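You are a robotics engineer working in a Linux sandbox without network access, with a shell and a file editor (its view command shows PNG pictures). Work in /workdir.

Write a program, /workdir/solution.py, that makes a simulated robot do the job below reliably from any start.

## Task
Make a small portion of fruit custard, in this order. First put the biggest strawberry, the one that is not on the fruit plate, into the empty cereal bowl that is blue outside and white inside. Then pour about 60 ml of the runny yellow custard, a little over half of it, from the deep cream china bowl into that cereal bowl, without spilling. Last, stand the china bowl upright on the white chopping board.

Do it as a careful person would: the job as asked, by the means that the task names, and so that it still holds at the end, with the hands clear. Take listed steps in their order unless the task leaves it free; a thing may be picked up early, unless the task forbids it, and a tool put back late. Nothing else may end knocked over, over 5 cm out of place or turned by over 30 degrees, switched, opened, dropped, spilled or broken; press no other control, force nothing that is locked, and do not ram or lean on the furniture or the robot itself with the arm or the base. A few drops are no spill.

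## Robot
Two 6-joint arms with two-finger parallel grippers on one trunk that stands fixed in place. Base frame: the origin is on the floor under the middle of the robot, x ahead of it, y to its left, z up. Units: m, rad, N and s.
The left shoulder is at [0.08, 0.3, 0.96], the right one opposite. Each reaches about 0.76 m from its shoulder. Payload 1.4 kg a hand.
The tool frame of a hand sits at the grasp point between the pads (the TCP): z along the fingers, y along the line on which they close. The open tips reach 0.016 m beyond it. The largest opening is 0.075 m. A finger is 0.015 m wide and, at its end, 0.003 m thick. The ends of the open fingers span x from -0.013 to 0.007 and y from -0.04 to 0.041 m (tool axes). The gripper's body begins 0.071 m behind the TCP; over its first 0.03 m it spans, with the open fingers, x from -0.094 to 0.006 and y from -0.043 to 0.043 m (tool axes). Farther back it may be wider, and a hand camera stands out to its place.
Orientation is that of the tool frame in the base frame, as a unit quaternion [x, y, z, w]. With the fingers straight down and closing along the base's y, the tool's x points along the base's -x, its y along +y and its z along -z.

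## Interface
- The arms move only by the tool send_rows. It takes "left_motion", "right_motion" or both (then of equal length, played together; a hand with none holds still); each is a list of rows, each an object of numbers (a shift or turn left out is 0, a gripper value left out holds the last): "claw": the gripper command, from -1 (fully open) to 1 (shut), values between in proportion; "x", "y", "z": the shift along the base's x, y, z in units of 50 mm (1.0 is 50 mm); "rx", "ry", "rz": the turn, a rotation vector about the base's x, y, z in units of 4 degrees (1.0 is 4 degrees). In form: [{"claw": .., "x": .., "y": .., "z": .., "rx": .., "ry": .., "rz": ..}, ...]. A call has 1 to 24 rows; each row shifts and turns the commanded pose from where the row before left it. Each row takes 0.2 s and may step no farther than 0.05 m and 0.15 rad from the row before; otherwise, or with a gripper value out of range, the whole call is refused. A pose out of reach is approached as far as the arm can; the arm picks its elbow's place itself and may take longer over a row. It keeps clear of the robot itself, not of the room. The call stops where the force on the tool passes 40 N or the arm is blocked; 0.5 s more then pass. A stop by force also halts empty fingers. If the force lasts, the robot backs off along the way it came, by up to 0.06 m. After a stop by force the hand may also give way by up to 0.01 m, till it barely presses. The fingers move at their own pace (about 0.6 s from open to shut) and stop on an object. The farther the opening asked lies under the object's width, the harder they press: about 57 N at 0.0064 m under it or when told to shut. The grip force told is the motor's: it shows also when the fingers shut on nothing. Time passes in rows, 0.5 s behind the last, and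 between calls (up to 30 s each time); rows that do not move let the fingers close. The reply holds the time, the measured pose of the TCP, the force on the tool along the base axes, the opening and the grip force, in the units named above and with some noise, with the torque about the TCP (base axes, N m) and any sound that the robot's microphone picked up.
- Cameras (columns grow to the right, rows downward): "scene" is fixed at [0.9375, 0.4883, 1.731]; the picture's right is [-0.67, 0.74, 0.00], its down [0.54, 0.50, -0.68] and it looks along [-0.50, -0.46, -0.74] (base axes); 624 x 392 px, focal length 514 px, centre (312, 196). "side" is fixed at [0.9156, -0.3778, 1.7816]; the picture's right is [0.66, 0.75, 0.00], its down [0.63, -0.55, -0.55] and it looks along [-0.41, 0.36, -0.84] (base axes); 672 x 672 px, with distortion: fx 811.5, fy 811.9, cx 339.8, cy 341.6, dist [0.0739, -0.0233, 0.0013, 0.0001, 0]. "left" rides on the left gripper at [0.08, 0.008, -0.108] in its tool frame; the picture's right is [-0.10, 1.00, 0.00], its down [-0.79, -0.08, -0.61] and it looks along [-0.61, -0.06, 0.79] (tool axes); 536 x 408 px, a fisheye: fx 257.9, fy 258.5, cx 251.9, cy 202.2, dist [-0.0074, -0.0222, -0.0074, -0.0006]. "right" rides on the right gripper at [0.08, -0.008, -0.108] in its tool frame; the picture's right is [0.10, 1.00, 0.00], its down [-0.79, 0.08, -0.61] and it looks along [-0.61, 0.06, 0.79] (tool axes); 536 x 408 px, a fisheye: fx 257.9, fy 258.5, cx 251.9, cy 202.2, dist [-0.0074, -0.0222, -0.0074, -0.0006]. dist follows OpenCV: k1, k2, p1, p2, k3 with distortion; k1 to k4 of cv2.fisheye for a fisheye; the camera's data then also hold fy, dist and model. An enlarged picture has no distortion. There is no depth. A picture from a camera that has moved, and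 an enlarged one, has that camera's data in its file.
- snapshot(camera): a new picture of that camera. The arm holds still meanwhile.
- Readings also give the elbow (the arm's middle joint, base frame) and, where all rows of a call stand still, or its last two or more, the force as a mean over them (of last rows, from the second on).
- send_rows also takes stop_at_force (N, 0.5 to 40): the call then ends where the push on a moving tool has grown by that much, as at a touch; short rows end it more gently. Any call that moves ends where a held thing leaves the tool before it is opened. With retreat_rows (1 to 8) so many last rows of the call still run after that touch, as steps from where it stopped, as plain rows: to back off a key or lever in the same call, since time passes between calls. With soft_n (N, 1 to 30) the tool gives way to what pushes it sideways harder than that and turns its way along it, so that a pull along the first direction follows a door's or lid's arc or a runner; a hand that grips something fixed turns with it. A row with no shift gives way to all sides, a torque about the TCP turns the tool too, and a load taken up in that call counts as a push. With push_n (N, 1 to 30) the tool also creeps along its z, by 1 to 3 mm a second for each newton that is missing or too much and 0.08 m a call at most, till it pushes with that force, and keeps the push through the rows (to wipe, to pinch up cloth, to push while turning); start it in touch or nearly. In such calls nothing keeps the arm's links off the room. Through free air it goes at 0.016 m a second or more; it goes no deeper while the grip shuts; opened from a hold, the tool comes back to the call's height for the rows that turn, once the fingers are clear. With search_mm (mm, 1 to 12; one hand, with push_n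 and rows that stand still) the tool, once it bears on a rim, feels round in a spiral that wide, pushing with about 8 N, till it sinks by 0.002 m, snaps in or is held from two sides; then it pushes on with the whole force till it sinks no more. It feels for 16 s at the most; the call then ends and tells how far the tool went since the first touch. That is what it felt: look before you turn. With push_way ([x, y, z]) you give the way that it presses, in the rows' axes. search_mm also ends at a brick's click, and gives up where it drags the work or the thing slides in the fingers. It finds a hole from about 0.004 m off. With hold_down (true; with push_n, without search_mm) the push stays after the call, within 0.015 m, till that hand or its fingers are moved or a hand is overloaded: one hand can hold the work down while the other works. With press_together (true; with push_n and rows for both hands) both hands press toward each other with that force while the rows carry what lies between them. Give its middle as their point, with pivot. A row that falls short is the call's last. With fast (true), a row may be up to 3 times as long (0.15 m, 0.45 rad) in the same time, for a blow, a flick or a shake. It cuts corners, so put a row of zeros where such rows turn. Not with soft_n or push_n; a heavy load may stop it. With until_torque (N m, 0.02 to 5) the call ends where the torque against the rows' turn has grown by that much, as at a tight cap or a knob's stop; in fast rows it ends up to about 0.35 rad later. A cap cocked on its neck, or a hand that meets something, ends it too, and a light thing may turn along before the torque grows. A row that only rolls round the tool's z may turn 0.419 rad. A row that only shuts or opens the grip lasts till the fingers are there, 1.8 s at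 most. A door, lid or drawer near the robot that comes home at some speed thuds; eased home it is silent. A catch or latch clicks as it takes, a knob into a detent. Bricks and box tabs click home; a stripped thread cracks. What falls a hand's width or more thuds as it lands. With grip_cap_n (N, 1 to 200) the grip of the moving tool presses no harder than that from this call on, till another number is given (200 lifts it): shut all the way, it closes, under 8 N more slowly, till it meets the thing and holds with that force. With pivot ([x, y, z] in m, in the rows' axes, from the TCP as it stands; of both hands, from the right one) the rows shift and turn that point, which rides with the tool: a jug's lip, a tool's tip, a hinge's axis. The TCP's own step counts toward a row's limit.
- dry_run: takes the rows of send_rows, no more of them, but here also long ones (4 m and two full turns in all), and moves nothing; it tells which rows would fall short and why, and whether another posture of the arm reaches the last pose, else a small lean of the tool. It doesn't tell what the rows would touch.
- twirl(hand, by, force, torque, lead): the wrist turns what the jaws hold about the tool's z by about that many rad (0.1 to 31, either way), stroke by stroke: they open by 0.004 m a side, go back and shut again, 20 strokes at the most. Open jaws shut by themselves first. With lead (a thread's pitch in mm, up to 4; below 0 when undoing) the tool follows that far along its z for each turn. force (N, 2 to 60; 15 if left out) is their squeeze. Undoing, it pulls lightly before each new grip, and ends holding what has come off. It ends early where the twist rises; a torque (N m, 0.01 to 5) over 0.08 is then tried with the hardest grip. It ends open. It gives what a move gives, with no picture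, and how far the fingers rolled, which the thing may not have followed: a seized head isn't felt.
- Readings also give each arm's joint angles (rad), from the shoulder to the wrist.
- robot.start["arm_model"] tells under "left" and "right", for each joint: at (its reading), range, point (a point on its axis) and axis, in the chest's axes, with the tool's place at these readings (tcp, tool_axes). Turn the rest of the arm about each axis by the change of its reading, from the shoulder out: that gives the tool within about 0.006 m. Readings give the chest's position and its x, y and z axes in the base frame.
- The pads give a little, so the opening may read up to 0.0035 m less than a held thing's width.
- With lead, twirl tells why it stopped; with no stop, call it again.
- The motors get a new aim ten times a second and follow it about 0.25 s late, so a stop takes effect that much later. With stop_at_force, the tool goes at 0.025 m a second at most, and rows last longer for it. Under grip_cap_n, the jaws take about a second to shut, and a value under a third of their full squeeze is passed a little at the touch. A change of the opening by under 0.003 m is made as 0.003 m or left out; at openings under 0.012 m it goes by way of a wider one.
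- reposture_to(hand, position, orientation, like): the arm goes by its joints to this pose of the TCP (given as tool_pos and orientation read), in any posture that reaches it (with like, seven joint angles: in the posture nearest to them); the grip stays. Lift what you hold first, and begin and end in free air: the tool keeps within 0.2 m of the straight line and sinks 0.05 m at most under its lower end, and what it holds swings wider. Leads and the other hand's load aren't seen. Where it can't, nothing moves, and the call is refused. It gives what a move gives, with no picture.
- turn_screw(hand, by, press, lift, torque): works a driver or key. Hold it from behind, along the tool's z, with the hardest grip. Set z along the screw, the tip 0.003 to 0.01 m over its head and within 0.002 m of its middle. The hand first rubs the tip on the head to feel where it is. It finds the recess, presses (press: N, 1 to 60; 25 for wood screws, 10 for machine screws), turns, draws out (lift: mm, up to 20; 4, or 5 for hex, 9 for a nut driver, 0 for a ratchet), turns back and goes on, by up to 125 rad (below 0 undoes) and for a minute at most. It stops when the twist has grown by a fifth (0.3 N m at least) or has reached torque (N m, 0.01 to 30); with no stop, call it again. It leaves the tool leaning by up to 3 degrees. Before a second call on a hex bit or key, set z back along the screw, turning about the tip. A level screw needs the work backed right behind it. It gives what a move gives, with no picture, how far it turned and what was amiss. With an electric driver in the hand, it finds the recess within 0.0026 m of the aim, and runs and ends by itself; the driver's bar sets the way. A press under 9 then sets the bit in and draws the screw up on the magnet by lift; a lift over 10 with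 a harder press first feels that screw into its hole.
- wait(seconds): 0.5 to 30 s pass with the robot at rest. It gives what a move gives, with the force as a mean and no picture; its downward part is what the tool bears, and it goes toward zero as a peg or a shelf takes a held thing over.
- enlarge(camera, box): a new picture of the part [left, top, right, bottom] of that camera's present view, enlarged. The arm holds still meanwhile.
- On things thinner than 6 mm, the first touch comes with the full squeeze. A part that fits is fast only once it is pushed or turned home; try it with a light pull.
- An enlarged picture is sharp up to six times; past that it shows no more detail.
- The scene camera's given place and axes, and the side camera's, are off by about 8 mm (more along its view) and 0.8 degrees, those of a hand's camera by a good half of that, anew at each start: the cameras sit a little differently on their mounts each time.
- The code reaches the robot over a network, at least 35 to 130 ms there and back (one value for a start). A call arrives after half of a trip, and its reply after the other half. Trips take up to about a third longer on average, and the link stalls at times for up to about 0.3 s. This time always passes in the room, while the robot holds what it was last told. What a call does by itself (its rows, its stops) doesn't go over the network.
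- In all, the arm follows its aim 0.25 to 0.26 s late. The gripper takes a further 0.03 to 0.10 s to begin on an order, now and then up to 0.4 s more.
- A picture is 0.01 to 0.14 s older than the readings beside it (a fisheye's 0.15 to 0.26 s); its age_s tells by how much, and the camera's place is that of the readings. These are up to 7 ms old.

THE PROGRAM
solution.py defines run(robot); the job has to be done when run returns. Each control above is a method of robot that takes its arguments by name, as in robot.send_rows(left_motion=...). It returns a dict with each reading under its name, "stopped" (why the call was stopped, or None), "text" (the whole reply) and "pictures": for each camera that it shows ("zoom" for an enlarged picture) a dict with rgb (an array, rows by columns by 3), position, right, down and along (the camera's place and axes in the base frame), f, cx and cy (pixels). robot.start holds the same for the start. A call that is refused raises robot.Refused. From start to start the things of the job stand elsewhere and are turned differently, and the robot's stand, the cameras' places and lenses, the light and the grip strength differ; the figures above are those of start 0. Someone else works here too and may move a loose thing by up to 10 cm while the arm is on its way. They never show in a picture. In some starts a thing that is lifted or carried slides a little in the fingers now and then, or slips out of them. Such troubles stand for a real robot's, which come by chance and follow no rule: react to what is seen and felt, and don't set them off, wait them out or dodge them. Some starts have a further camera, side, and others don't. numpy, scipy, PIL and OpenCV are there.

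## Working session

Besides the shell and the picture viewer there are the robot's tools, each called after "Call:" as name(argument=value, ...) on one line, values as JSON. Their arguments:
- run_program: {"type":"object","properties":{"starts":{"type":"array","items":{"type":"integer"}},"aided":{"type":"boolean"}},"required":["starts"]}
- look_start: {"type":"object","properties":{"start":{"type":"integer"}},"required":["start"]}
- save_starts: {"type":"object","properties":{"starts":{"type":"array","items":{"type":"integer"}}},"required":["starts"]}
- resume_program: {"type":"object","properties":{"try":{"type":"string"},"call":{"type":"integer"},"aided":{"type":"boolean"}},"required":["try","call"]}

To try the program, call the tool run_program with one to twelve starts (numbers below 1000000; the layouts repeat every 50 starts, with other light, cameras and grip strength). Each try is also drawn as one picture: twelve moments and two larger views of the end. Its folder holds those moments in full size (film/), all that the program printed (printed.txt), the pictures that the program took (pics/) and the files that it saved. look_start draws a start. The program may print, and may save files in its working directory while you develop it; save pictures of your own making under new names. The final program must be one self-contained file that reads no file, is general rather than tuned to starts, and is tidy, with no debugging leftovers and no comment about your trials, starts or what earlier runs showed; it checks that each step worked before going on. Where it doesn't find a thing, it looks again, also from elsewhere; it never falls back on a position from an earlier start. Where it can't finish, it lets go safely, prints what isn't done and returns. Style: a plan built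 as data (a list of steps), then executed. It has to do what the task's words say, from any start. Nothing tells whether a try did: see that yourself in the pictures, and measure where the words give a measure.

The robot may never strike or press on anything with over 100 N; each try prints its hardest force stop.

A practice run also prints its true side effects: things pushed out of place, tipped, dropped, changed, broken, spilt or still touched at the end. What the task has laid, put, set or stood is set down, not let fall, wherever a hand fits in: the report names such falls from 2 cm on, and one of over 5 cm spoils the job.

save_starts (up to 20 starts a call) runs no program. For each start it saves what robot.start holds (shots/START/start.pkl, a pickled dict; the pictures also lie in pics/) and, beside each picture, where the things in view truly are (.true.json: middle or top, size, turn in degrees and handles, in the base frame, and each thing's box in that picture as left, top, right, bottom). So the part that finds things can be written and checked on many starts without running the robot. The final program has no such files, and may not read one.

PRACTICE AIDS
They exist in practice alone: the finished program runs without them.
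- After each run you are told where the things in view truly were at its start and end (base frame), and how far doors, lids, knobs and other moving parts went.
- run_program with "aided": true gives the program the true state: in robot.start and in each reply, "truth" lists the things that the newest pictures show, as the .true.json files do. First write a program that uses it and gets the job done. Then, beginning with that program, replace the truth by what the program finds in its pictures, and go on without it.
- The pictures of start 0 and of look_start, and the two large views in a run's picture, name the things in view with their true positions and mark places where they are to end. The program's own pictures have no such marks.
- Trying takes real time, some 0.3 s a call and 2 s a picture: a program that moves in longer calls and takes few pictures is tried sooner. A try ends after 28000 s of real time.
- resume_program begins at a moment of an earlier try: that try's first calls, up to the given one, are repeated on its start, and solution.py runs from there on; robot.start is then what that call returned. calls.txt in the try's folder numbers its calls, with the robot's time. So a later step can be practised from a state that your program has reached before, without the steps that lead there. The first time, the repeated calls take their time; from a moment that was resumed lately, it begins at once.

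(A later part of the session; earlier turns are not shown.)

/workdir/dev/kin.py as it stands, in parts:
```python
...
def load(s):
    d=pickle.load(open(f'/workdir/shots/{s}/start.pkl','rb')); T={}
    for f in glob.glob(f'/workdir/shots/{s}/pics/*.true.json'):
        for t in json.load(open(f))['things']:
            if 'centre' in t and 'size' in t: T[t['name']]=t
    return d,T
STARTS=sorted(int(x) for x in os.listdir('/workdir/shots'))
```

View /workdir/dev/m1.png

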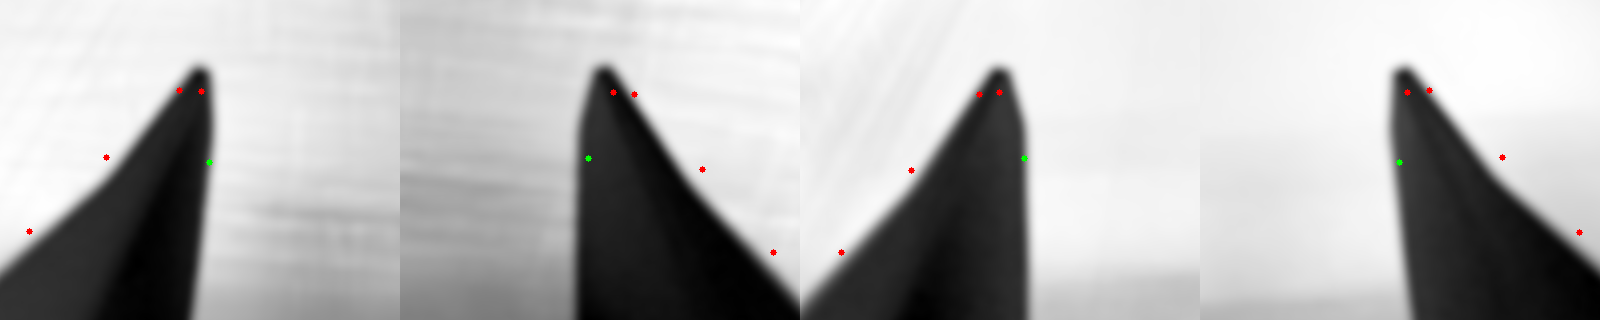

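```bash
cd /workdir
mkdir -p src; cat > src/a_head.py <<'E'
"""Fruit custard: strawberry into the cereal bowl, 60 ml of custard over it, china bowl onto the board.

The fixed cameras tell roughly where things are. The hand cameras measure each thing against the
hand just before it is touched, and the left one reads the custard's level between short pours.
"""
from collections import namedtuple

import cv2
import numpy as np
from scipy.optimize import least_squares
from scipy.spatial.transform import Rotation

UP = np.array([0.0, 0.0, 1.0])
DEG = np.pi / 180

COUNTER_Z = 0.900
BOARD_SIZE = np.array([0.30, 0.20])
BOARD_Z = COUNTER_Z + 0.012
BERRY_RADIUS = 0.0175
PORTION_ML = 60.0


class Trouble(Exception):
    """A step did not work; it may be tried again."""


# ---------------------------------------------------------------- geometry

def unit(v):
    v = np.asarray(v, float)
    return v / np.maximum(np.linalg.norm(v, axis=-1, keepdims=True), 1e-12)


def rot(vector):
    return Rotation.from_rotvec(vector).as_matrix()


def rotvec(matrix):
    return Rotation.from_matrix(matrix).as_rotvec()


def angle_between(a, b):
    return np.arctan2(np.linalg.norm(np.cross(a, b), axis=-1), np.sum(a * b, axis=-1))


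def turn_onto(a, b):
    """The shortest turn that takes direction a onto direction b."""
    return rot(unit(np.cross(a, b)) * angle_between(a, b))


def heading(angle):
    angle = np.asarray(angle, float)
    return np.stack([np.cos(angle), np.sin(angle), np.zeros_like(angle)], axis=-1)


def circle(count):
    return heading(np.arange(count) * 2 * np.pi / count)


def flat_distance(a, b):
    return np.linalg.norm((np.asarray(a) - b)[..., :2], axis=-1)


def at_height(point, z):
    return np.array([point[0], point[1], z])


def grid(*axes):
    """All combinations of the given values, one array per axis."""
    return [a.ravel() for a in np.meshgrid(*axes, indexing="ij")]


class BowlShape:
    """A round bowl. Profiles are (radius, height) in mm from the middle of the rim, top down."""

    def __init__(self, outside, inside):
        self.outside = np.array(outside) / 1000
        self.inside = np.array(inside) / 1000
        self.radius = self.outside[:, 0].max()
        self.height = -self.outside[-1, 1]
        self.floor = self.inside[-1, 1]
        self.levels = np.arange(self.floor, self.inside[0, 1], 0.0001)
        self.volumes = np.cumsum(np.pi * self.inner_radius(self.levels) ** 2) * 0.0001 * 1e6
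        self.skin = np.concatenate([circle(72) * r + UP * z for r, z in self.outside])

    def inner_radius(self, level):
        return np.interp(level, self.inside[::-1, 1], self.inside[::-1, 0])

    def millilitres(self, level):
        return float(np.interp(level, self.levels, self.volumes))

    def level_of(self, millilitres):
        return float(np.interp(millilitres, self.volumes, self.levels))

    def gap(self, points):
        """Distance from the wall of points that are given from the middle of the rim."""
        outline = np.concatenate([[[0, self.floor]], self.inside[::-1], self.outside])
        start, run = outline[:-1], np.diff(outline, axis=0)
        flat = np.stack([np.hypot(points[..., 0], points[..., 1]), points[..., 2]], axis=-1)
        offset = flat[..., None, :] - start
        share = np.clip(np.sum(offset * run, axis=-1) / np.sum(run * run, axis=-1), 0, 1)
        return np.linalg.norm(offset - share[..., None] * run, axis=-1).min(axis=-1)


CHINA = BowlShape(
    outside=[(53.4, 0), (54.8, -1.3), (54.3, -5), (53.2, -10), (52, -15), (50.3, -20), (48.3, -25),
             (46, -30), (43.2, -35), (39.6, -40), (34.5, -45), (27, -51)],
    inside=[(51.5, -1), (49.5, -10), (47.5, -16), (45.2, -21.4), (43.6, -25), (41.1, -30), (38, -35),
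            (33.5, -40), (25, -44.5)])
CEREAL = BowlShape(
    outside=[(73.8, 0), (75, -2), (72.5, -15), (66, -30), (56, -45), (37, -61), (36, -68)],
    inside=[(72, -1), (69, -15), (62.5, -30), (53.5, -43.7), (48.6, -48.5), (43.8, -52.6), (38.5, -57),
            (33, -61.2)])

# The middle of a bowl's rim and its axis, with the share of its outline that the picture confirms.
Bowl = namedtuple("Bowl", "rim axis support")
Board = namedtuple("Board", "centre yaw support")

E
cat > src/b_vision.py <<'E'

# ---------------------------------------------------------------- pictures

class View:
    """A picture with its camera and the colour measures that the finders use."""

    def __init__(self, picture):
        self.position = np.array(picture["position"], float)
        axes = np.column_stack([picture["right"], picture["down"], picture["along"]])
        self.axes = Rotation.from_matrix(axes).as_matrix()
        self.focal = np.array([picture["f"], picture.get("fy", picture["f"])])
        self.centre = np.array([picture["cx"], picture["cy"]]) - 0.5
        self.model, self.dist = picture.get("model"), picture.get("dist")
        self.size = np.array(picture["rgb"].shape[1::-1])
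        rgb = cv2.GaussianBlur(picture["rgb"].astype(np.float32), (0, 0), 0.8)
        red, green, blue = np.moveaxis(rgb, -1, 0)
        self.log = np.log(rgb + 10)
        self.light = np.log(red + 10)
        self.yellow = (np.minimum(red, green) - blue) / ((red + green) / 2 + 10)
        self.red = (red - np.maximum(green, blue)) / (red + 10)
        self.blue = (blue - np.maximum(red, 0.7 * green)) / (blue + 10)

    def turn_about(self, point, turn):
        self.position = point + turn @ (self.position - point)
        self.axes = turn @ self.axes

    def project(self, points):
        local = (np.asarray(points, float) - self.position) @ self.axes
        across, ahead = local[..., :2], local[..., 2:]
        k = self.dist
        if self.model == "fisheye":
            angle = np.arctan2(np.linalg.norm(across, axis=-1, keepdims=True), ahead)
            s = np.minimum(angle ** 2, 1.7)
            plane = unit(across) * angle * (1 + s * (k[0] + s * (k[1] + s * (k[2] + s * k[3]))))
            plane = np.where(angle > 1.1, 10.0, plane)
        else:
            plane = across / np.maximum(ahead, 1e-3)
            if self.model:
                s = np.minimum(np.sum(plane ** 2, axis=-1, keepdims=True), 1)
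                plane = plane * (1 + s * (k[0] + s * (k[1] + s * k[4])))
        return plane * self.focal + self.centre

    def shows(self, points, margin=2):
        pixels = self.project(points)
        return np.all((pixels >= margin) & (pixels < self.size - margin), axis=-1)

    @staticmethod
    def read(channel, pixels):
        """The channel at an array of pixels; not a number outside the picture."""
        table = np.clip(pixels.reshape(-1, pixels.shape[-2], 2), -99, 9999).astype(np.float32)
        values = cv2.remap(channel, table[..., 0], table[..., 1], cv2.INTER_LINEAR,
                           borderMode=cv2.BORDER_CONSTANT, borderValue=(np.nan,) * 4)
        return values.reshape(pixels.shape[:-1] + channel.shape[2:])


CELL = 0.004
WORK_AREA = np.stack(np.meshgrid(np.arange(0.20, 0.92, CELL), np.arange(-0.70, 0.70, CELL), [0.0],
                                 indexing="ij"), axis=-1)[:, :, 0]
SHOULDERS = np.array([[0.08, 0.3, 0.96], [0.08, -0.3, 0.96]])
FROM_SHOULDER = np.min([flat_distance(WORK_AREA, s) for s in SHOULDERS], axis=0)


def masked_mean(values, kernel, least=0.5):
    """Mean of a top-down map under a kernel; not a number where too little of it is in view."""
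    kernel = kernel.astype(np.float32) / kernel.sum()
    seen = np.isfinite(values).astype(np.float32)
    total, share = (cv2.filter2D(m, -1, kernel, borderType=cv2.BORDER_CONSTANT)
                    for m in (np.nan_to_num(values), seen))
    return np.where(share > least, total / np.maximum(share, 1e-3), np.nan)


def ring_mean(values, inner, outer):
    steps = np.arange(-int(outer / CELL) - 1, int(outer / CELL) + 2) * CELL
    distance = np.hypot(*np.meshgrid(steps, steps))
    return masked_mean(values, (distance >= inner) & (distance <= outer))


def best_spots(view, score_at, heights, allowed, count):
    """The best-scoring separate places on top-down maps of the picture at the given heights."""
    scores = np.array([score_at(view.project(WORK_AREA + UP * z)) for z in heights])
    scores = np.where(allowed & np.isfinite(scores), scores, 0)
    spots = []
    while len(spots) < count and scores.max() > 0:
        k, i, j = np.unravel_index(scores.argmax(), scores.shape)
        spots.append(WORK_AREA[i, j] + UP * heights[k])
        scores[:, flat_distance(WORK_AREA, spots[-1]) < 0.05] = 0
    return spots


def find_edges(view, channel, points, next_points, middle, reach):
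    """For points on an outline: the nearest strong edge in the picture, its normal and its strength."""
    pixels = view.project(points)
    along = unit(view.project(next_points) - pixels)
    normals = np.column_stack([along[:, 1], -along[:, 0]])
    normals *= np.sign(np.sum((pixels - view.project(middle)) * normals, axis=1, keepdims=True))
    steps = np.arange(-np.ceil(reach) - 1, np.ceil(reach) + 1.1, 0.5)
    profile = view.read(channel, pixels[:, None] + steps[:, None] * normals[:, None])
    drop = np.nan_to_num(profile[:, :-4] - profile[:, 4:])
    if drop.ndim == 3:
        drop = np.linalg.norm(drop * [0.7, 0.7, 0.4], axis=-1)
    steps = steps[2:-2]
    peak = np.clip((drop * np.exp(-0.5 * (steps / steps[-1]) ** 2)).argmax(axis=1), 1, len(steps) - 2)
    before, top, after = (drop[np.arange(len(drop)), peak + k] for k in (-1, 0, 1))
    shift = steps[peak] + 0.25 * np.clip((before - after) / np.minimum(before - 2 * top + after, -1e-6), -2, 2)
    return pixels + shift[:, None] * normals, normals, top


def fit_outline(view, shape, outlines, start, reaches, tilt_doubt):
    """Move a bowl's model until its outlines lie on edges in the picture.

    outlines(eye) gives (channel, points, next points) in the bowl's frame for a camera at eye.
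    """
    upright = turn_onto(UP, start.axis)
    x = np.concatenate([start.rim, [0, 0]])

    def frame(x):
        return upright @ rot([x[3], x[4], 0])

    for reach in reaches:
        rim, axes = x[:3], frame(x)
        scale = np.ptp(view.project(rim + circle(16) * shape.radius @ axes.T), axis=0).max() / (2 * shape.radius)
        if not view.shows(rim, -50) or scale > 1e4:
            return Bowl(start.rim, start.axis, 0.0)
        parts = [(points, *find_edges(view, channel, rim + points @ axes.T, rim + onward @ axes.T,
                                      rim + points.mean(axis=0) @ axes.T, max(reach * scale, 2.5)))
                 for channel, points, onward in outlines((view.position - rim) @ axes) if len(points) > 5]
        model, found, normals, strength = (np.concatenate(column) for column in zip(*parts))
        weight = np.clip(strength / 0.15, 0, 1)

        def misses(x):
            return np.sum((view.project(x[:3] + model @ frame(x).T) - found) * normals, axis=1)

        softness = max(0.6, reach * scale / 6)
        x = least_squares(
            lambda x: np.concatenate([softness * np.arctan(misses(x) / softness) * weight, x[3:] / tilt_doubt]),
            x, x_scale=[0.01, 0.01, 0.01, 0.1, 0.1], max_nfev=20).x
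    confirmed = (np.abs(misses(x)) < max(1.0, 0.0007 * scale)) & (strength > 0.05)
    return Bowl(x[:3], frame(x)[:, 2], confirmed.mean())


def rim_crossing(eye, points):
    """How far from a bowl's axis the lines of sight to points pass the plane of its rim."""
    return np.linalg.norm(points[..., :2] + (eye - points)[..., :2]
                          * (-points[..., 2:] / (eye[2] - points[..., 2:])), axis=-1)


def fit_cereal(view, start, reaches=(0.016, 0.010, 0.005, 0.003, 0.002)):
    rim = circle(120) * CEREAL.outside[0, 0] - UP * 0.0004
    return fit_outline(view, CEREAL, lambda eye: [(view.light, rim, np.roll(rim, -1, axis=0))],
                       start, reaches, tilt_doubt=0.15)


def fit_china(view, start, millilitres=0, tilt_doubt=0.1, reaches=(0.010, 0.007, 0.004, 0.002, 0.0015)):
    """Fit the china bowl by its silhouette and by the part of its rim that has custard behind it."""
    level = CHINA.level_of(millilitres)
    lip = circle(120) * CHINA.inside[0, 0] + UP * CHINA.inside[0, 1]

    def outlines(eye):
        sight = (CHINA.skin - eye) @ turn_onto(UP, unit(-eye))
        flat = sight[:, :2] / sight[:, 2:]
        hull = cv2.convexHull(flat.astype(np.float32), returnPoints=False)[:, 0]
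        hull = np.append(hull, hull[0])
        length = np.concatenate([[0], np.cumsum(np.linalg.norm(np.diff(flat[hull], axis=0), axis=1))])
        marks = np.linspace(0, length[-1], 120, endpoint=False)
        points, onward = (np.column_stack([np.interp(m, length, c) for c in CHINA.skin[hull].T])
                          for m in (marks, marks + length[-1] / 500))
        behind = lip + (lip - eye) * (level - lip[0, 2]) / min(lip[0, 2] - eye[2], -1e-4)
        edged = (flat_distance(behind, 0) < CHINA.inner_radius(level) - 0.005) & (millilitres > 0)
        return [(view.log, points, onward), (view.yellow, lip[edged], np.roll(lip, -1, axis=0)[edged])]

    return fit_outline(view, CHINA, outlines, start, reaches, tilt_doubt)


def wall_in_view(view, shape, bowl, levels):
    """Pixels of a bowl's inner wall, level by level all round, and which of them the rim leaves in sight."""
    axes = turn_onto(UP, bowl.axis)
    points = circle(120) * shape.inner_radius(levels)[:, None, None] + UP * levels[:, None, None]
    in_sight = rim_crossing((view.position - bowl.rim) @ axes, points) < shape.inside[0, 0] - 0.002
    return view.project(bowl.rim + points @ axes.T), in_sight


def custard_in(view, shape, bowl):
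    """Millilitres up to the line where the inner wall turns yellow; 0 if there is no such line."""
    levels = np.arange(shape.floor, -0.008, 0.0001)
    pixels, in_sight = wall_in_view(view, shape, bowl, levels)
    yellow = np.where(in_sight, view.read(view.yellow, pixels), np.nan)
    step = np.clip(yellow[:-12] - yellow[12:], -0.3, 0.3)
    count = np.isfinite(step).sum(axis=1)
    line = np.nansum(step, axis=1) / np.maximum(count, 25)
    if line.max() < 0.04:
        return 0.0
    near = np.abs(np.arange(len(line)) - line.argmax()) <= 12
    weight = np.maximum(line - 0.6 * line.max(), 0) * near
    return shape.millilitres(np.sum(levels[6:-6] * weight) / weight.sum())


def search_area(near, limit):
    allowed = FROM_SHOULDER < limit
    return allowed if near is None else allowed & (flat_distance(WORK_AREA, near) < 0.17)


def find_cereal(view, near=None, slack=(0,)):
    """The bowl that is white inside and blue outside."""
    def score(pixels):
        light = view.read(view.light, pixels)
        outside = ring_mean(light, 0.078, 0.092)
        return np.minimum(ring_mean(light, 0.058, 0.071), ring_mean(light, 0, 0.058) + 0.3) - outside

    heights = COUNTER_Z + CEREAL.height + np.array(slack)
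    found = []
    for spot in best_spots(view, score, heights, search_area(near, 0.82), 3):
        bowl = fit_cereal(view, Bowl(spot, UP, 0))
        blue = np.nan_to_num(view.read(view.blue, view.project(bowl.rim + CEREAL.skin[72:360])))
        if bowl.support > 0.5 and angle_between(bowl.axis, UP) < 12 * DEG and np.mean(blue > 0.25) > 0.04:
            found.append(bowl)
    return max(found, key=lambda bowl: bowl.support, default=None)


def find_china(view, near=None, slack=(0,), stand_z=COUNTER_Z, millilitres=105):
    """The cream bowl with custard in it."""
    def score(pixels):
        light, yellow = view.read(view.light, pixels), view.read(view.yellow, pixels)
        paler = ring_mean(light, 0.040, 0.053) - ring_mean(light, 0.058, 0.072)
        yellower = ring_mean(yellow, 0, 0.050) - ring_mean(yellow, 0.056, 0.072)
        return np.maximum(yellower, 0) * (np.clip(paler, -0.3, 1) + 0.5)

    heights = stand_z + CHINA.height + np.array(slack)
    found = []
    for spot in best_spots(view, score, heights, search_area(near, 0.80), 3):
        bowl = fit_china(view, Bowl(spot, UP, 0), millilitres)
        if bowl.support > 0.5 and angle_between(bowl.axis, UP) < 12 * DEG and custard_in(view, CHINA, bowl):
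            found.append(bowl)
    return max(found, key=lambda bowl: bowl.support, default=None)


def red_blob(view, spot):
    """Direction and apparent radius (rad) of the red patch that the camera sees at spot."""
    sight = spot - view.position
    steps = np.linspace(-1, 1, 121) * 2.6 * BERRY_RADIUS / np.linalg.norm(sight)
    frame = turn_onto(UP, unit(sight))
    rays = np.stack(np.meshgrid(steps, steps, [1.0]), axis=-1)[:, :, 0] @ frame.T
    red = np.nan_to_num(view.read(view.red, view.project(view.position + rays)))
    mask = (red > 0.62 * np.percentile(red[45:76, 45:76], 85)) & (red > 0.25)
    mask = cv2.morphologyEx(mask.astype(np.uint8), cv2.MORPH_OPEN, np.ones((5, 5), np.uint8))
    contours = cv2.findContours(mask, cv2.RETR_EXTERNAL, cv2.CHAIN_APPROX_NONE)[0]
    if not contours:
        return None
    moments = cv2.moments(cv2.convexHull(max(contours, key=cv2.contourArea)))
    x, y = (np.interp(moments[m] / moments["m00"], np.arange(121), steps) for m in ("m10", "m01"))
    return unit(frame @ [x, y, 1]), np.sqrt(moments["m00"] / np.pi) * (steps[1] - steps[0])


def find_berry(view, near=None, height_doubt=0.002):
    """The strawberry that lies by itself on the counter; its distance follows from its height and size."""
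    height = COUNTER_Z + BERRY_RADIUS

    def score(pixels):
        red = np.clip((view.read(view.red, pixels) - 0.3) / 0.2, 0, 1)
        return ring_mean(red, 0, 0.016) - 4 * ring_mean(red, 0.040, 0.075) - 0.3

    for spot in best_spots(view, score, [height], search_area(near, 0.70), 3):
        blob = red_blob(view, spot)
        if blob is None:
            continue
        ray, radius = blob
        by_size, by_height = BERRY_RADIUS / np.sin(radius), (height - view.position[2]) / ray[2]
        if 0.7 < by_size / by_height < 1.4:
            weights = [(0.04 * by_size) ** -2, (height_doubt / ray[2]) ** -2]
            return view.position + ray * np.average([by_size, by_height], weights=weights)
    return None


def find_board(view, near=None):
    """The chopping board: an even, pale rectangle of its size with darker surroundings."""
    light = view.read(view.log[..., 1].copy(), view.project(WORK_AREA + UP * BOARD_Z))
    filled = np.nan_to_num(light)
    rough = np.minimum(np.abs(light - cv2.medianBlur(filled, 5)), 0.06)
    tinted = np.abs(view.read(view.yellow, view.project(WORK_AREA + UP * BOARD_Z)))
    pale = np.clip(light - np.nanpercentile(light, 50) - 0.2, -0.3, 0.5) - 8 * rough - np.maximum(tinted - 0.15, 0)
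    pale = np.nan_to_num(np.where(np.isfinite(light), pale, 0)).astype(np.float32)
    steps = np.arange(-52, 53) * CELL
    x, y = np.meshgrid(steps, steps, indexing="ij")
    allowed = search_area(near, 0.72)
    best = None
    for yaw in np.arange(0, 180, 3) * DEG:
        beyond = np.maximum(np.abs(x * np.cos(yaw) + y * np.sin(yaw)) - BOARD_SIZE[0] / 2,
                            np.abs(y * np.cos(yaw) - x * np.sin(yaw)) - BOARD_SIZE[1] / 2)
        inside, border, around = beyond < 0, (beyond < 0) & (beyond > -0.015), (beyond >= 0) & (beyond < 0.015)
        kernel = inside / inside.sum() + border / border.sum() - around / around.sum()
        score = cv2.filter2D(pale, -1, kernel.astype(np.float32), borderType=cv2.BORDER_CONSTANT) * allowed
        if best is None or score.max() > best.support:
            best = Board(WORK_AREA[np.unravel_index(score.argmax(), score.shape)] + UP * BOARD_Z, yaw, score.max())
    return best if best.support > 0.3 else None

E
cat > dev/t6.py <<'E'
import sys,time
exec(open('../src/a_head.py').read()+open('../src/b_vision.py').read())
from kin import load,STARTS
np.set_printoptions(suppress=True,linewidth=200)
f=lambda a:'none' if a is None else ' '.join('%4.0f'%(1000*x) for x in a)
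for s in STARTS:
    d,T=load(s); txt=f'{s:2d}'
    for cam in ('scene','side'):
        v=View(d['pictures'][cam]); t0=time.time()
        b=find_berry(v); c=find_cereal(v); k=find_china(v); bo=find_board(v); t=lambda n:np.array(T[n]['centre'])
        def onplane(b,z): return v.position+(b.rim-v.position)*(z-v.position[2])/(b.rim[2]-v.position[2])
        txt+=' || S '+f(None if b is None else (b-t('big strawberry'))[:2])
        txt+=' C '+(f((onplane(c,0.968)-t('cereal bowl'))[:2])+' %.2f'%c.support if c else 'none')
        txt+=' D '+(f((onplane(k,0.951)-t('deep china bowl'))[:2])+' %.2f %3.0fml'%(k.support,custard_in(v,CHINA,k)) if k else 'none')
        txt+=' B '+(f((bo.centre-t('chopping board'))[:2])+' %3.0f %.2f'%((bo.yaw/DEG-T['chopping board']['yaw']+90)%180-90,bo.support) if bo else 'none')
    print(txt,'%.1fs'%(time.time()-t0))
E
cd dev; python3 t6.py
```

```text
 0 || S   -6   -4 C   -7   -4 1.00 D   -8   -6 0.97 104ml B  -10   -1   1 0.93 || S    2    3 C   -0    7 1.00 D   -1    5 0.99 105ml B   -2   11   1 1.14 0.5s
 1 || S    7    4 C   12    8 1.00 D none B   12   11   0 0.96 || S   -1   -8 C   -2   -9 1.00 D none B    0   -9   0 1.03 0.6s
 2 || S    4    9 C    2    5 1.00 D   -0    5 0.89 103ml B    5    6   0 0.90 || S   -4    8 C   -2    8 0.97 D none B   -3   10   0 1.15 0.6s
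 3 || S   19   20 C   13   18 1.00 D   15   22 0.97 104ml B   20   18  -2 0.74 || S   10   -6 C    8   -5 1.00 D    4   -6 0.97 103ml B   12   -6  -2 0.95 0.6s
 4 || S  -10   -7 C   -8   -5 0.99 D none B   -4    1   0 1.10 || S  -10    3 C   -8    6 1.00 D   -9    4 0.99 103ml B   -8    9   0 1.15 0.6s
 5 || S    2   -6 C    2   -2 0.98 D none B    3   -1   0 1.06 || S    7   10 C    9   10 1.00 D   10    8 1.00 101ml B    7   15   0 1.01 0.5s
 6 || S  -12    1 C  -17    0 1.00 D  -15    2 0.99 100ml B  -13   -6  -2 0.81 || S    4   -3 C    2   -2 1.00 D    4   -3 0.95 104ml B   -1   -2   1 0.81 0.5s
 7 || S   10  -15 C    8  -10 1.00 D none B   13  -14   1 0.70 || S    1   -3 C   -1   -2 1.00 D   -0   -1 0.98 104ml B    5   -2  -2 0.92 0.6s
 8 || S  -13   -8 C none D  243  441 0.50   2ml B  -17   -7   0 1.03 || S   -2   -4 C   -3   -4 1.00 D   -5   -4 0.99 110ml B   -1   -3   0 1.26 0.6s
 9 || S   -8  -21 C   -9  -26 1.00 D none B   -3  -20  -1 1.29 || S   -2   -6 C   -3   -1 0.88 D none B   -3   -4  -1 1.09 0.6s
10 || S   -3    8 C   -2    5 1.00 D   -2    4 1.00 103ml B   -5    6   1 0.89 || S    9   -1 C    9    0 0.81 D    8   -0 1.00 100ml B   11    2   1 1.09 0.6s
11 || S   24    5 C   17    2 1.00 D   24    9 0.99 103ml B   21   -1   0 0.95 || S  -17   -2 C  -13    1 1.00 D  -12   -1 0.95 107ml B  -15    3   0 1.22 0.6s
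12 || S    6  -12 C    9   -9 1.00 D none B    7   -7   0 1.14 || S   -2  -11 C   -2   -7 1.00 D none B    3  -11   0 1.04 0.5s
13 || S    1   -7 C   -0   -5 0.98 D   -8   -4 1.00 106ml B   10   -6  -1 0.94 || S   -4  -12 C   -2   -7 1.00 D none B   -2   -6  -1 0.92 0.5s
14 || S    9   14 C    2   13 1.00 D none B    5   11   1 0.98 || S   -3   -4 C   -2   -6 1.00 D   -3   -8 0.99 105ml B   -3   -5   1 0.99 0.6s
15 || S   13   13 C    8   13 1.00 D   14   15 1.00 101ml B    4   13   3 0.95 || S    3  -12 C   -3  -10 1.00 D none B    0  -15   0 1.09 0.5s
16 || S    0    9 C    2   12 0.96 D none B    3   15  -1 0.94 || S  -11   -3 C  -13   -3 1.00 D  -14   -2 0.93 105ml B   -9   -5  -1 0.86 0.5s
17 || S    6    1 C    4    2 1.00 D none B    6    3   0 1.05 || S  -11    6 C   -9    5 1.00 D  -11    6 0.99 102ml B   -6    3   0 1.18 0.5s
18 || S   21    9 C   15    9 1.00 D   17   14 1.00 100ml B   15    3   1 0.78 || S    2    3 C   -0    2 1.00 D   -2    0 1.00 108ml B    3    3   1 1.18 0.5s
19 || S  -10    8 C   -1    9 0.99 D none B   -2   14   0 1.10 || S   -4    8 C   -6    4 1.00 D   -6    6 0.97 104ml B   -2    6   0 1.30 0.6s
20 || S  -17   11 C  -13    8 1.00 D none B  -12   12  -2 0.85 || S   -7    4 C   -7    0 1.00 D   -9   -1 1.00 104ml B   -4    4   1 1.24 0.5s
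21 || S    2  -16 C    0  -17 0.97 D none B    5  -22   0 0.81 || S    1   -7 C    2  -12 1.00 D none B    1   -6   0 1.20 0.6s
22 || S    3   12 C    4   15 0.82 D none B    3   23   0 1.02 || S    8   10 C    7    6 1.00 D    4    5 0.99 104ml B   11   11   0 1.06 0.6s
23 || S   -9  -10 C   -8  -13 1.00 D  -14  -19 1.00 103ml B   -4  -12  -1 1.37 || S   -4  -14 C   -3  -13 1.00 D none B   -4  -16  -1 1.16 0.5s
24 || S   15    9 C   11    6 1.00 D   11    8 1.00 102ml B   17    2   1 0.97 || S   -5   -8 C   -1   -6 1.00 D none B    1   -6   1 0.76 0.6s
25 || S   -7   17 C  -10   14 1.00 D none B   -4    3   1 0.73 || S   11   13 C   11   18 0.97 D none B   44    7   1 0.67 0.6s
26 || S   -6   -2 C   -0   -1 1.00 D none B   -3    3   1 1.08 || S   -1    8 C   -0   10 1.00 D none B    1   11   1 1.13 0.5s
27 || S    3    5 C    0    3 1.00 D   -1    4 0.84 104ml B    5    6   0 0.83 || S   14   -4 C   12   -1 1.00 D none B   21   -2  -3 0.92 0.5s
28 || S  -13   -0 C   -6   -2 1.00 D none B   -5    3   1 1.06 || S  -11   -2 C  -10    2 0.97 D   -8   -0 1.00 103ml B  -13    3   1 1.22 0.5s
29 || S    6   26 C    5   21 1.00 D none B    5   19   0 0.66 || S   -8    3 C   -5    9 0.80 D   -5    6 0.98 101ml B   -7   11   0 0.99 0.5s
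30 || S   20    2 C   23    4 0.97 D none B   28    4  -1 1.12 || S   -7    2 C   -5    3 0.71 D   -5    0 0.98 102ml B   -8    8   2 0.93 0.6s
31 || S    3   -5 C    1   -6 1.00 D none B    2   -8   0 1.00 || S  -18   -6 C  -13   -9 1.00 D none B   -6   -8   0 1.12 0.5s
33 || S   12    2 C   17   -2 1.00 D none B   13    2   1 1.04 || S   -3  -16 C   -4  -21 1.00 D   -5  -24 0.99 105ml B   -3  -18   1 1.25 0.6s
34 || S    1    5 C    1    6 1.00 D none B    2    4   0 1.06 || S   10    9 C   10    7 1.00 D   11    8 0.90 102ml B   10    4   0 1.10 0.6s
35 || S    8   -7 C    8   -1 0.97 D none B   10   -5   1 1.10 || S   13   10 C   17    8 1.00 D   17    9 1.00 106ml B   18   11   1 1.05 0.6s
36 || S   -9   -9 C  -11   -7 1.00 D  -12   -7 0.91 103ml B   -8  -10   0 1.03 || S    7   -7 C    9   -6 1.00 D   11   -8 1.00 106ml B    8   -6   0 0.99 0.6s
37 || S   -5   -4 C none D none B   -8    3   0 1.00 || S   -1    2 C   -3    0 1.00 D   -3   -1 0.91 101ml B    0   -1   0 1.04 0.6s
38 || S    9  -16 C   14  -24 1.00 D none B   11  -13  -1 0.80 || S    4   -2 C    3   -4 1.00 D    2   -4 1.00 104ml B    7   -5  -1 1.26 0.6s
39 || S    2    1 C    0   -2 1.00 D none B    4   -2  -1 1.00 || S    3   -8 C    1   -4 0.88 D none B    4   -6  -1 1.03 0.6s
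```

```bash
cd /workdir; ls; ls src dev runs; cat src/a_head.py
```

```text
dev
pics
runs
shots
solution.py
src
start0
dev:
fastik.py
kin.py
lib0.py
m1.png
m2.png
mont.py
prof.py
reach.py
reach2.py
reach3.py
show.py
summ.py
t1.py
t2.py
t3.py
t4.py
t5.py
t6.py
v1.py
vis0.py

runs:
003_start0
004_start0
005_start0
006_start0
007_start0

src:
a_head.py
b_vision.py
"""Fruit custard: strawberry into the cereal bowl, 60 ml of custard over it, china bowl onto the board.

The fixed cameras tell roughly where things are. The hand cameras measure each thing against the
hand just before it is touched, and the left one reads the custard's level between short pours.
"""
from collections import namedtuple

import cv2
import numpy as np
from scipy.optimize import least_squares
from scipy.spatial.transform import Rotation

UP = np.array([0.0, 0.0, 1.0])
DEG = np.pi / 180

COUNTER_Z = 0.900
BOARD_SIZE = np.array([0.30, 0.20])
BOARD_Z = COUNTER_Z + 0.012
BERRY_RADIUS = 0.0175
PORTION_ML = 60.0


class Trouble(Exception):
    """A step did not work; it may be tried again."""


# ---------------------------------------------------------------- geometry

def unit(v):
    v = np.asarray(v, float)
    return v / np.maximum(np.linalg.norm(v, axis=-1, keepdims=True), 1e-12)


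def rot(vector):
    return Rotation.from_rotvec(vector).as_matrix()


def rotvec(matrix):
    return Rotation.from_matrix(matrix).as_rotvec()


def angle_between(a, b):
    return np.arctan2(np.linalg.norm(np.cross(a, b), axis=-1), np.sum(a * b, axis=-1))


def turn_onto(a, b):
    """The shortest turn that takes direction a onto direction b."""
    return rot(unit(np.cross(a, b)) * angle_between(a, b))


def heading(angle):
    angle = np.asarray(angle, float)
    return np.stack([np.cos(angle), np.sin(angle), np.zeros_like(angle)], axis=-1)


def circle(count):
    return heading(np.arange(count) * 2 * np.pi / count)


def flat_distance(a, b):
    return np.linalg.norm((np.asarray(a) - b)[..., :2], axis=-1)


def at_height(point, z):
    return np.array([point[0], point[1], z])


def grid(*axes):
    """All combinations of the given values, one array per axis."""
    return [a.ravel() for a in np.meshgrid(*axes, indexing="ij")]


class BowlShape:
    """A round bowl. Profiles are (radius, height) in mm from the middle of the rim, top down."""

    def __init__(self, outside, inside):
        self.outside = np.array(outside) / 1000
        self.inside = np.array(inside) / 1000
        self.radius = self.outside[:, 0].max()
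        self.height = -self.outside[-1, 1]
        self.floor = self.inside[-1, 1]
        self.levels = np.arange(self.floor, self.inside[0, 1], 0.0001)
        self.volumes = np.cumsum(np.pi * self.inner_radius(self.levels) ** 2) * 0.0001 * 1e6
        self.skin = np.concatenate([circle(72) * r + UP * z for r, z in self.outside])

    def inner_radius(self, level):
        return np.interp(level, self.inside[::-1, 1], self.inside[::-1, 0])

    def millilitres(self, level):
        return float(np.interp(level, self.levels, self.volumes))

    def level_of(self, millilitres):
        return float(np.interp(millilitres, self.volumes, self.levels))

    def gap(self, points):
        """Distance from the wall of points that are given from the middle of the rim."""
        outline = np.concatenate([[[0, self.floor]], self.inside[::-1], self.outside])
        start, run = outline[:-1], np.diff(outline, axis=0)
        flat = np.stack([np.hypot(points[..., 0], points[..., 1]), points[..., 2]], axis=-1)
        offset = flat[..., None, :] - start
        share = np.clip(np.sum(offset * run, axis=-1) / np.sum(run * run, axis=-1), 0, 1)
        return np.linalg.norm(offset - share[..., None] * run, axis=-1).min(axis=-1)


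CHINA = BowlShape(
    outside=[(53.4, 0), (54.8, -1.3), (54.3, -5), (53.2, -10), (52, -15), (50.3, -20), (48.3, -25),
             (46, -30), (43.2, -35), (39.6, -40), (34.5, -45), (27, -51)],
    inside=[(51.5, -1), (49.5, -10), (47.5, -16), (45.2, -21.4), (43.6, -25), (41.1, -30), (38, -35),
            (33.5, -40), (25, -44.5)])
CEREAL = BowlShape(
    outside=[(73.8, 0), (75, -2), (72.5, -15), (66, -30), (56, -45), (37, -61), (36, -68)],
    inside=[(72, -1), (69, -15), (62.5, -30), (53.5, -43.7), (48.6, -48.5), (43.8, -52.6), (38.5, -57),
            (33, -61.2)])

# The middle of a bowl's rim and its axis, with the share of its outline that the picture confirms.
Bowl = namedtuple("Bowl", "rim axis support")
Board = namedtuple("Board", "centre yaw support")
```

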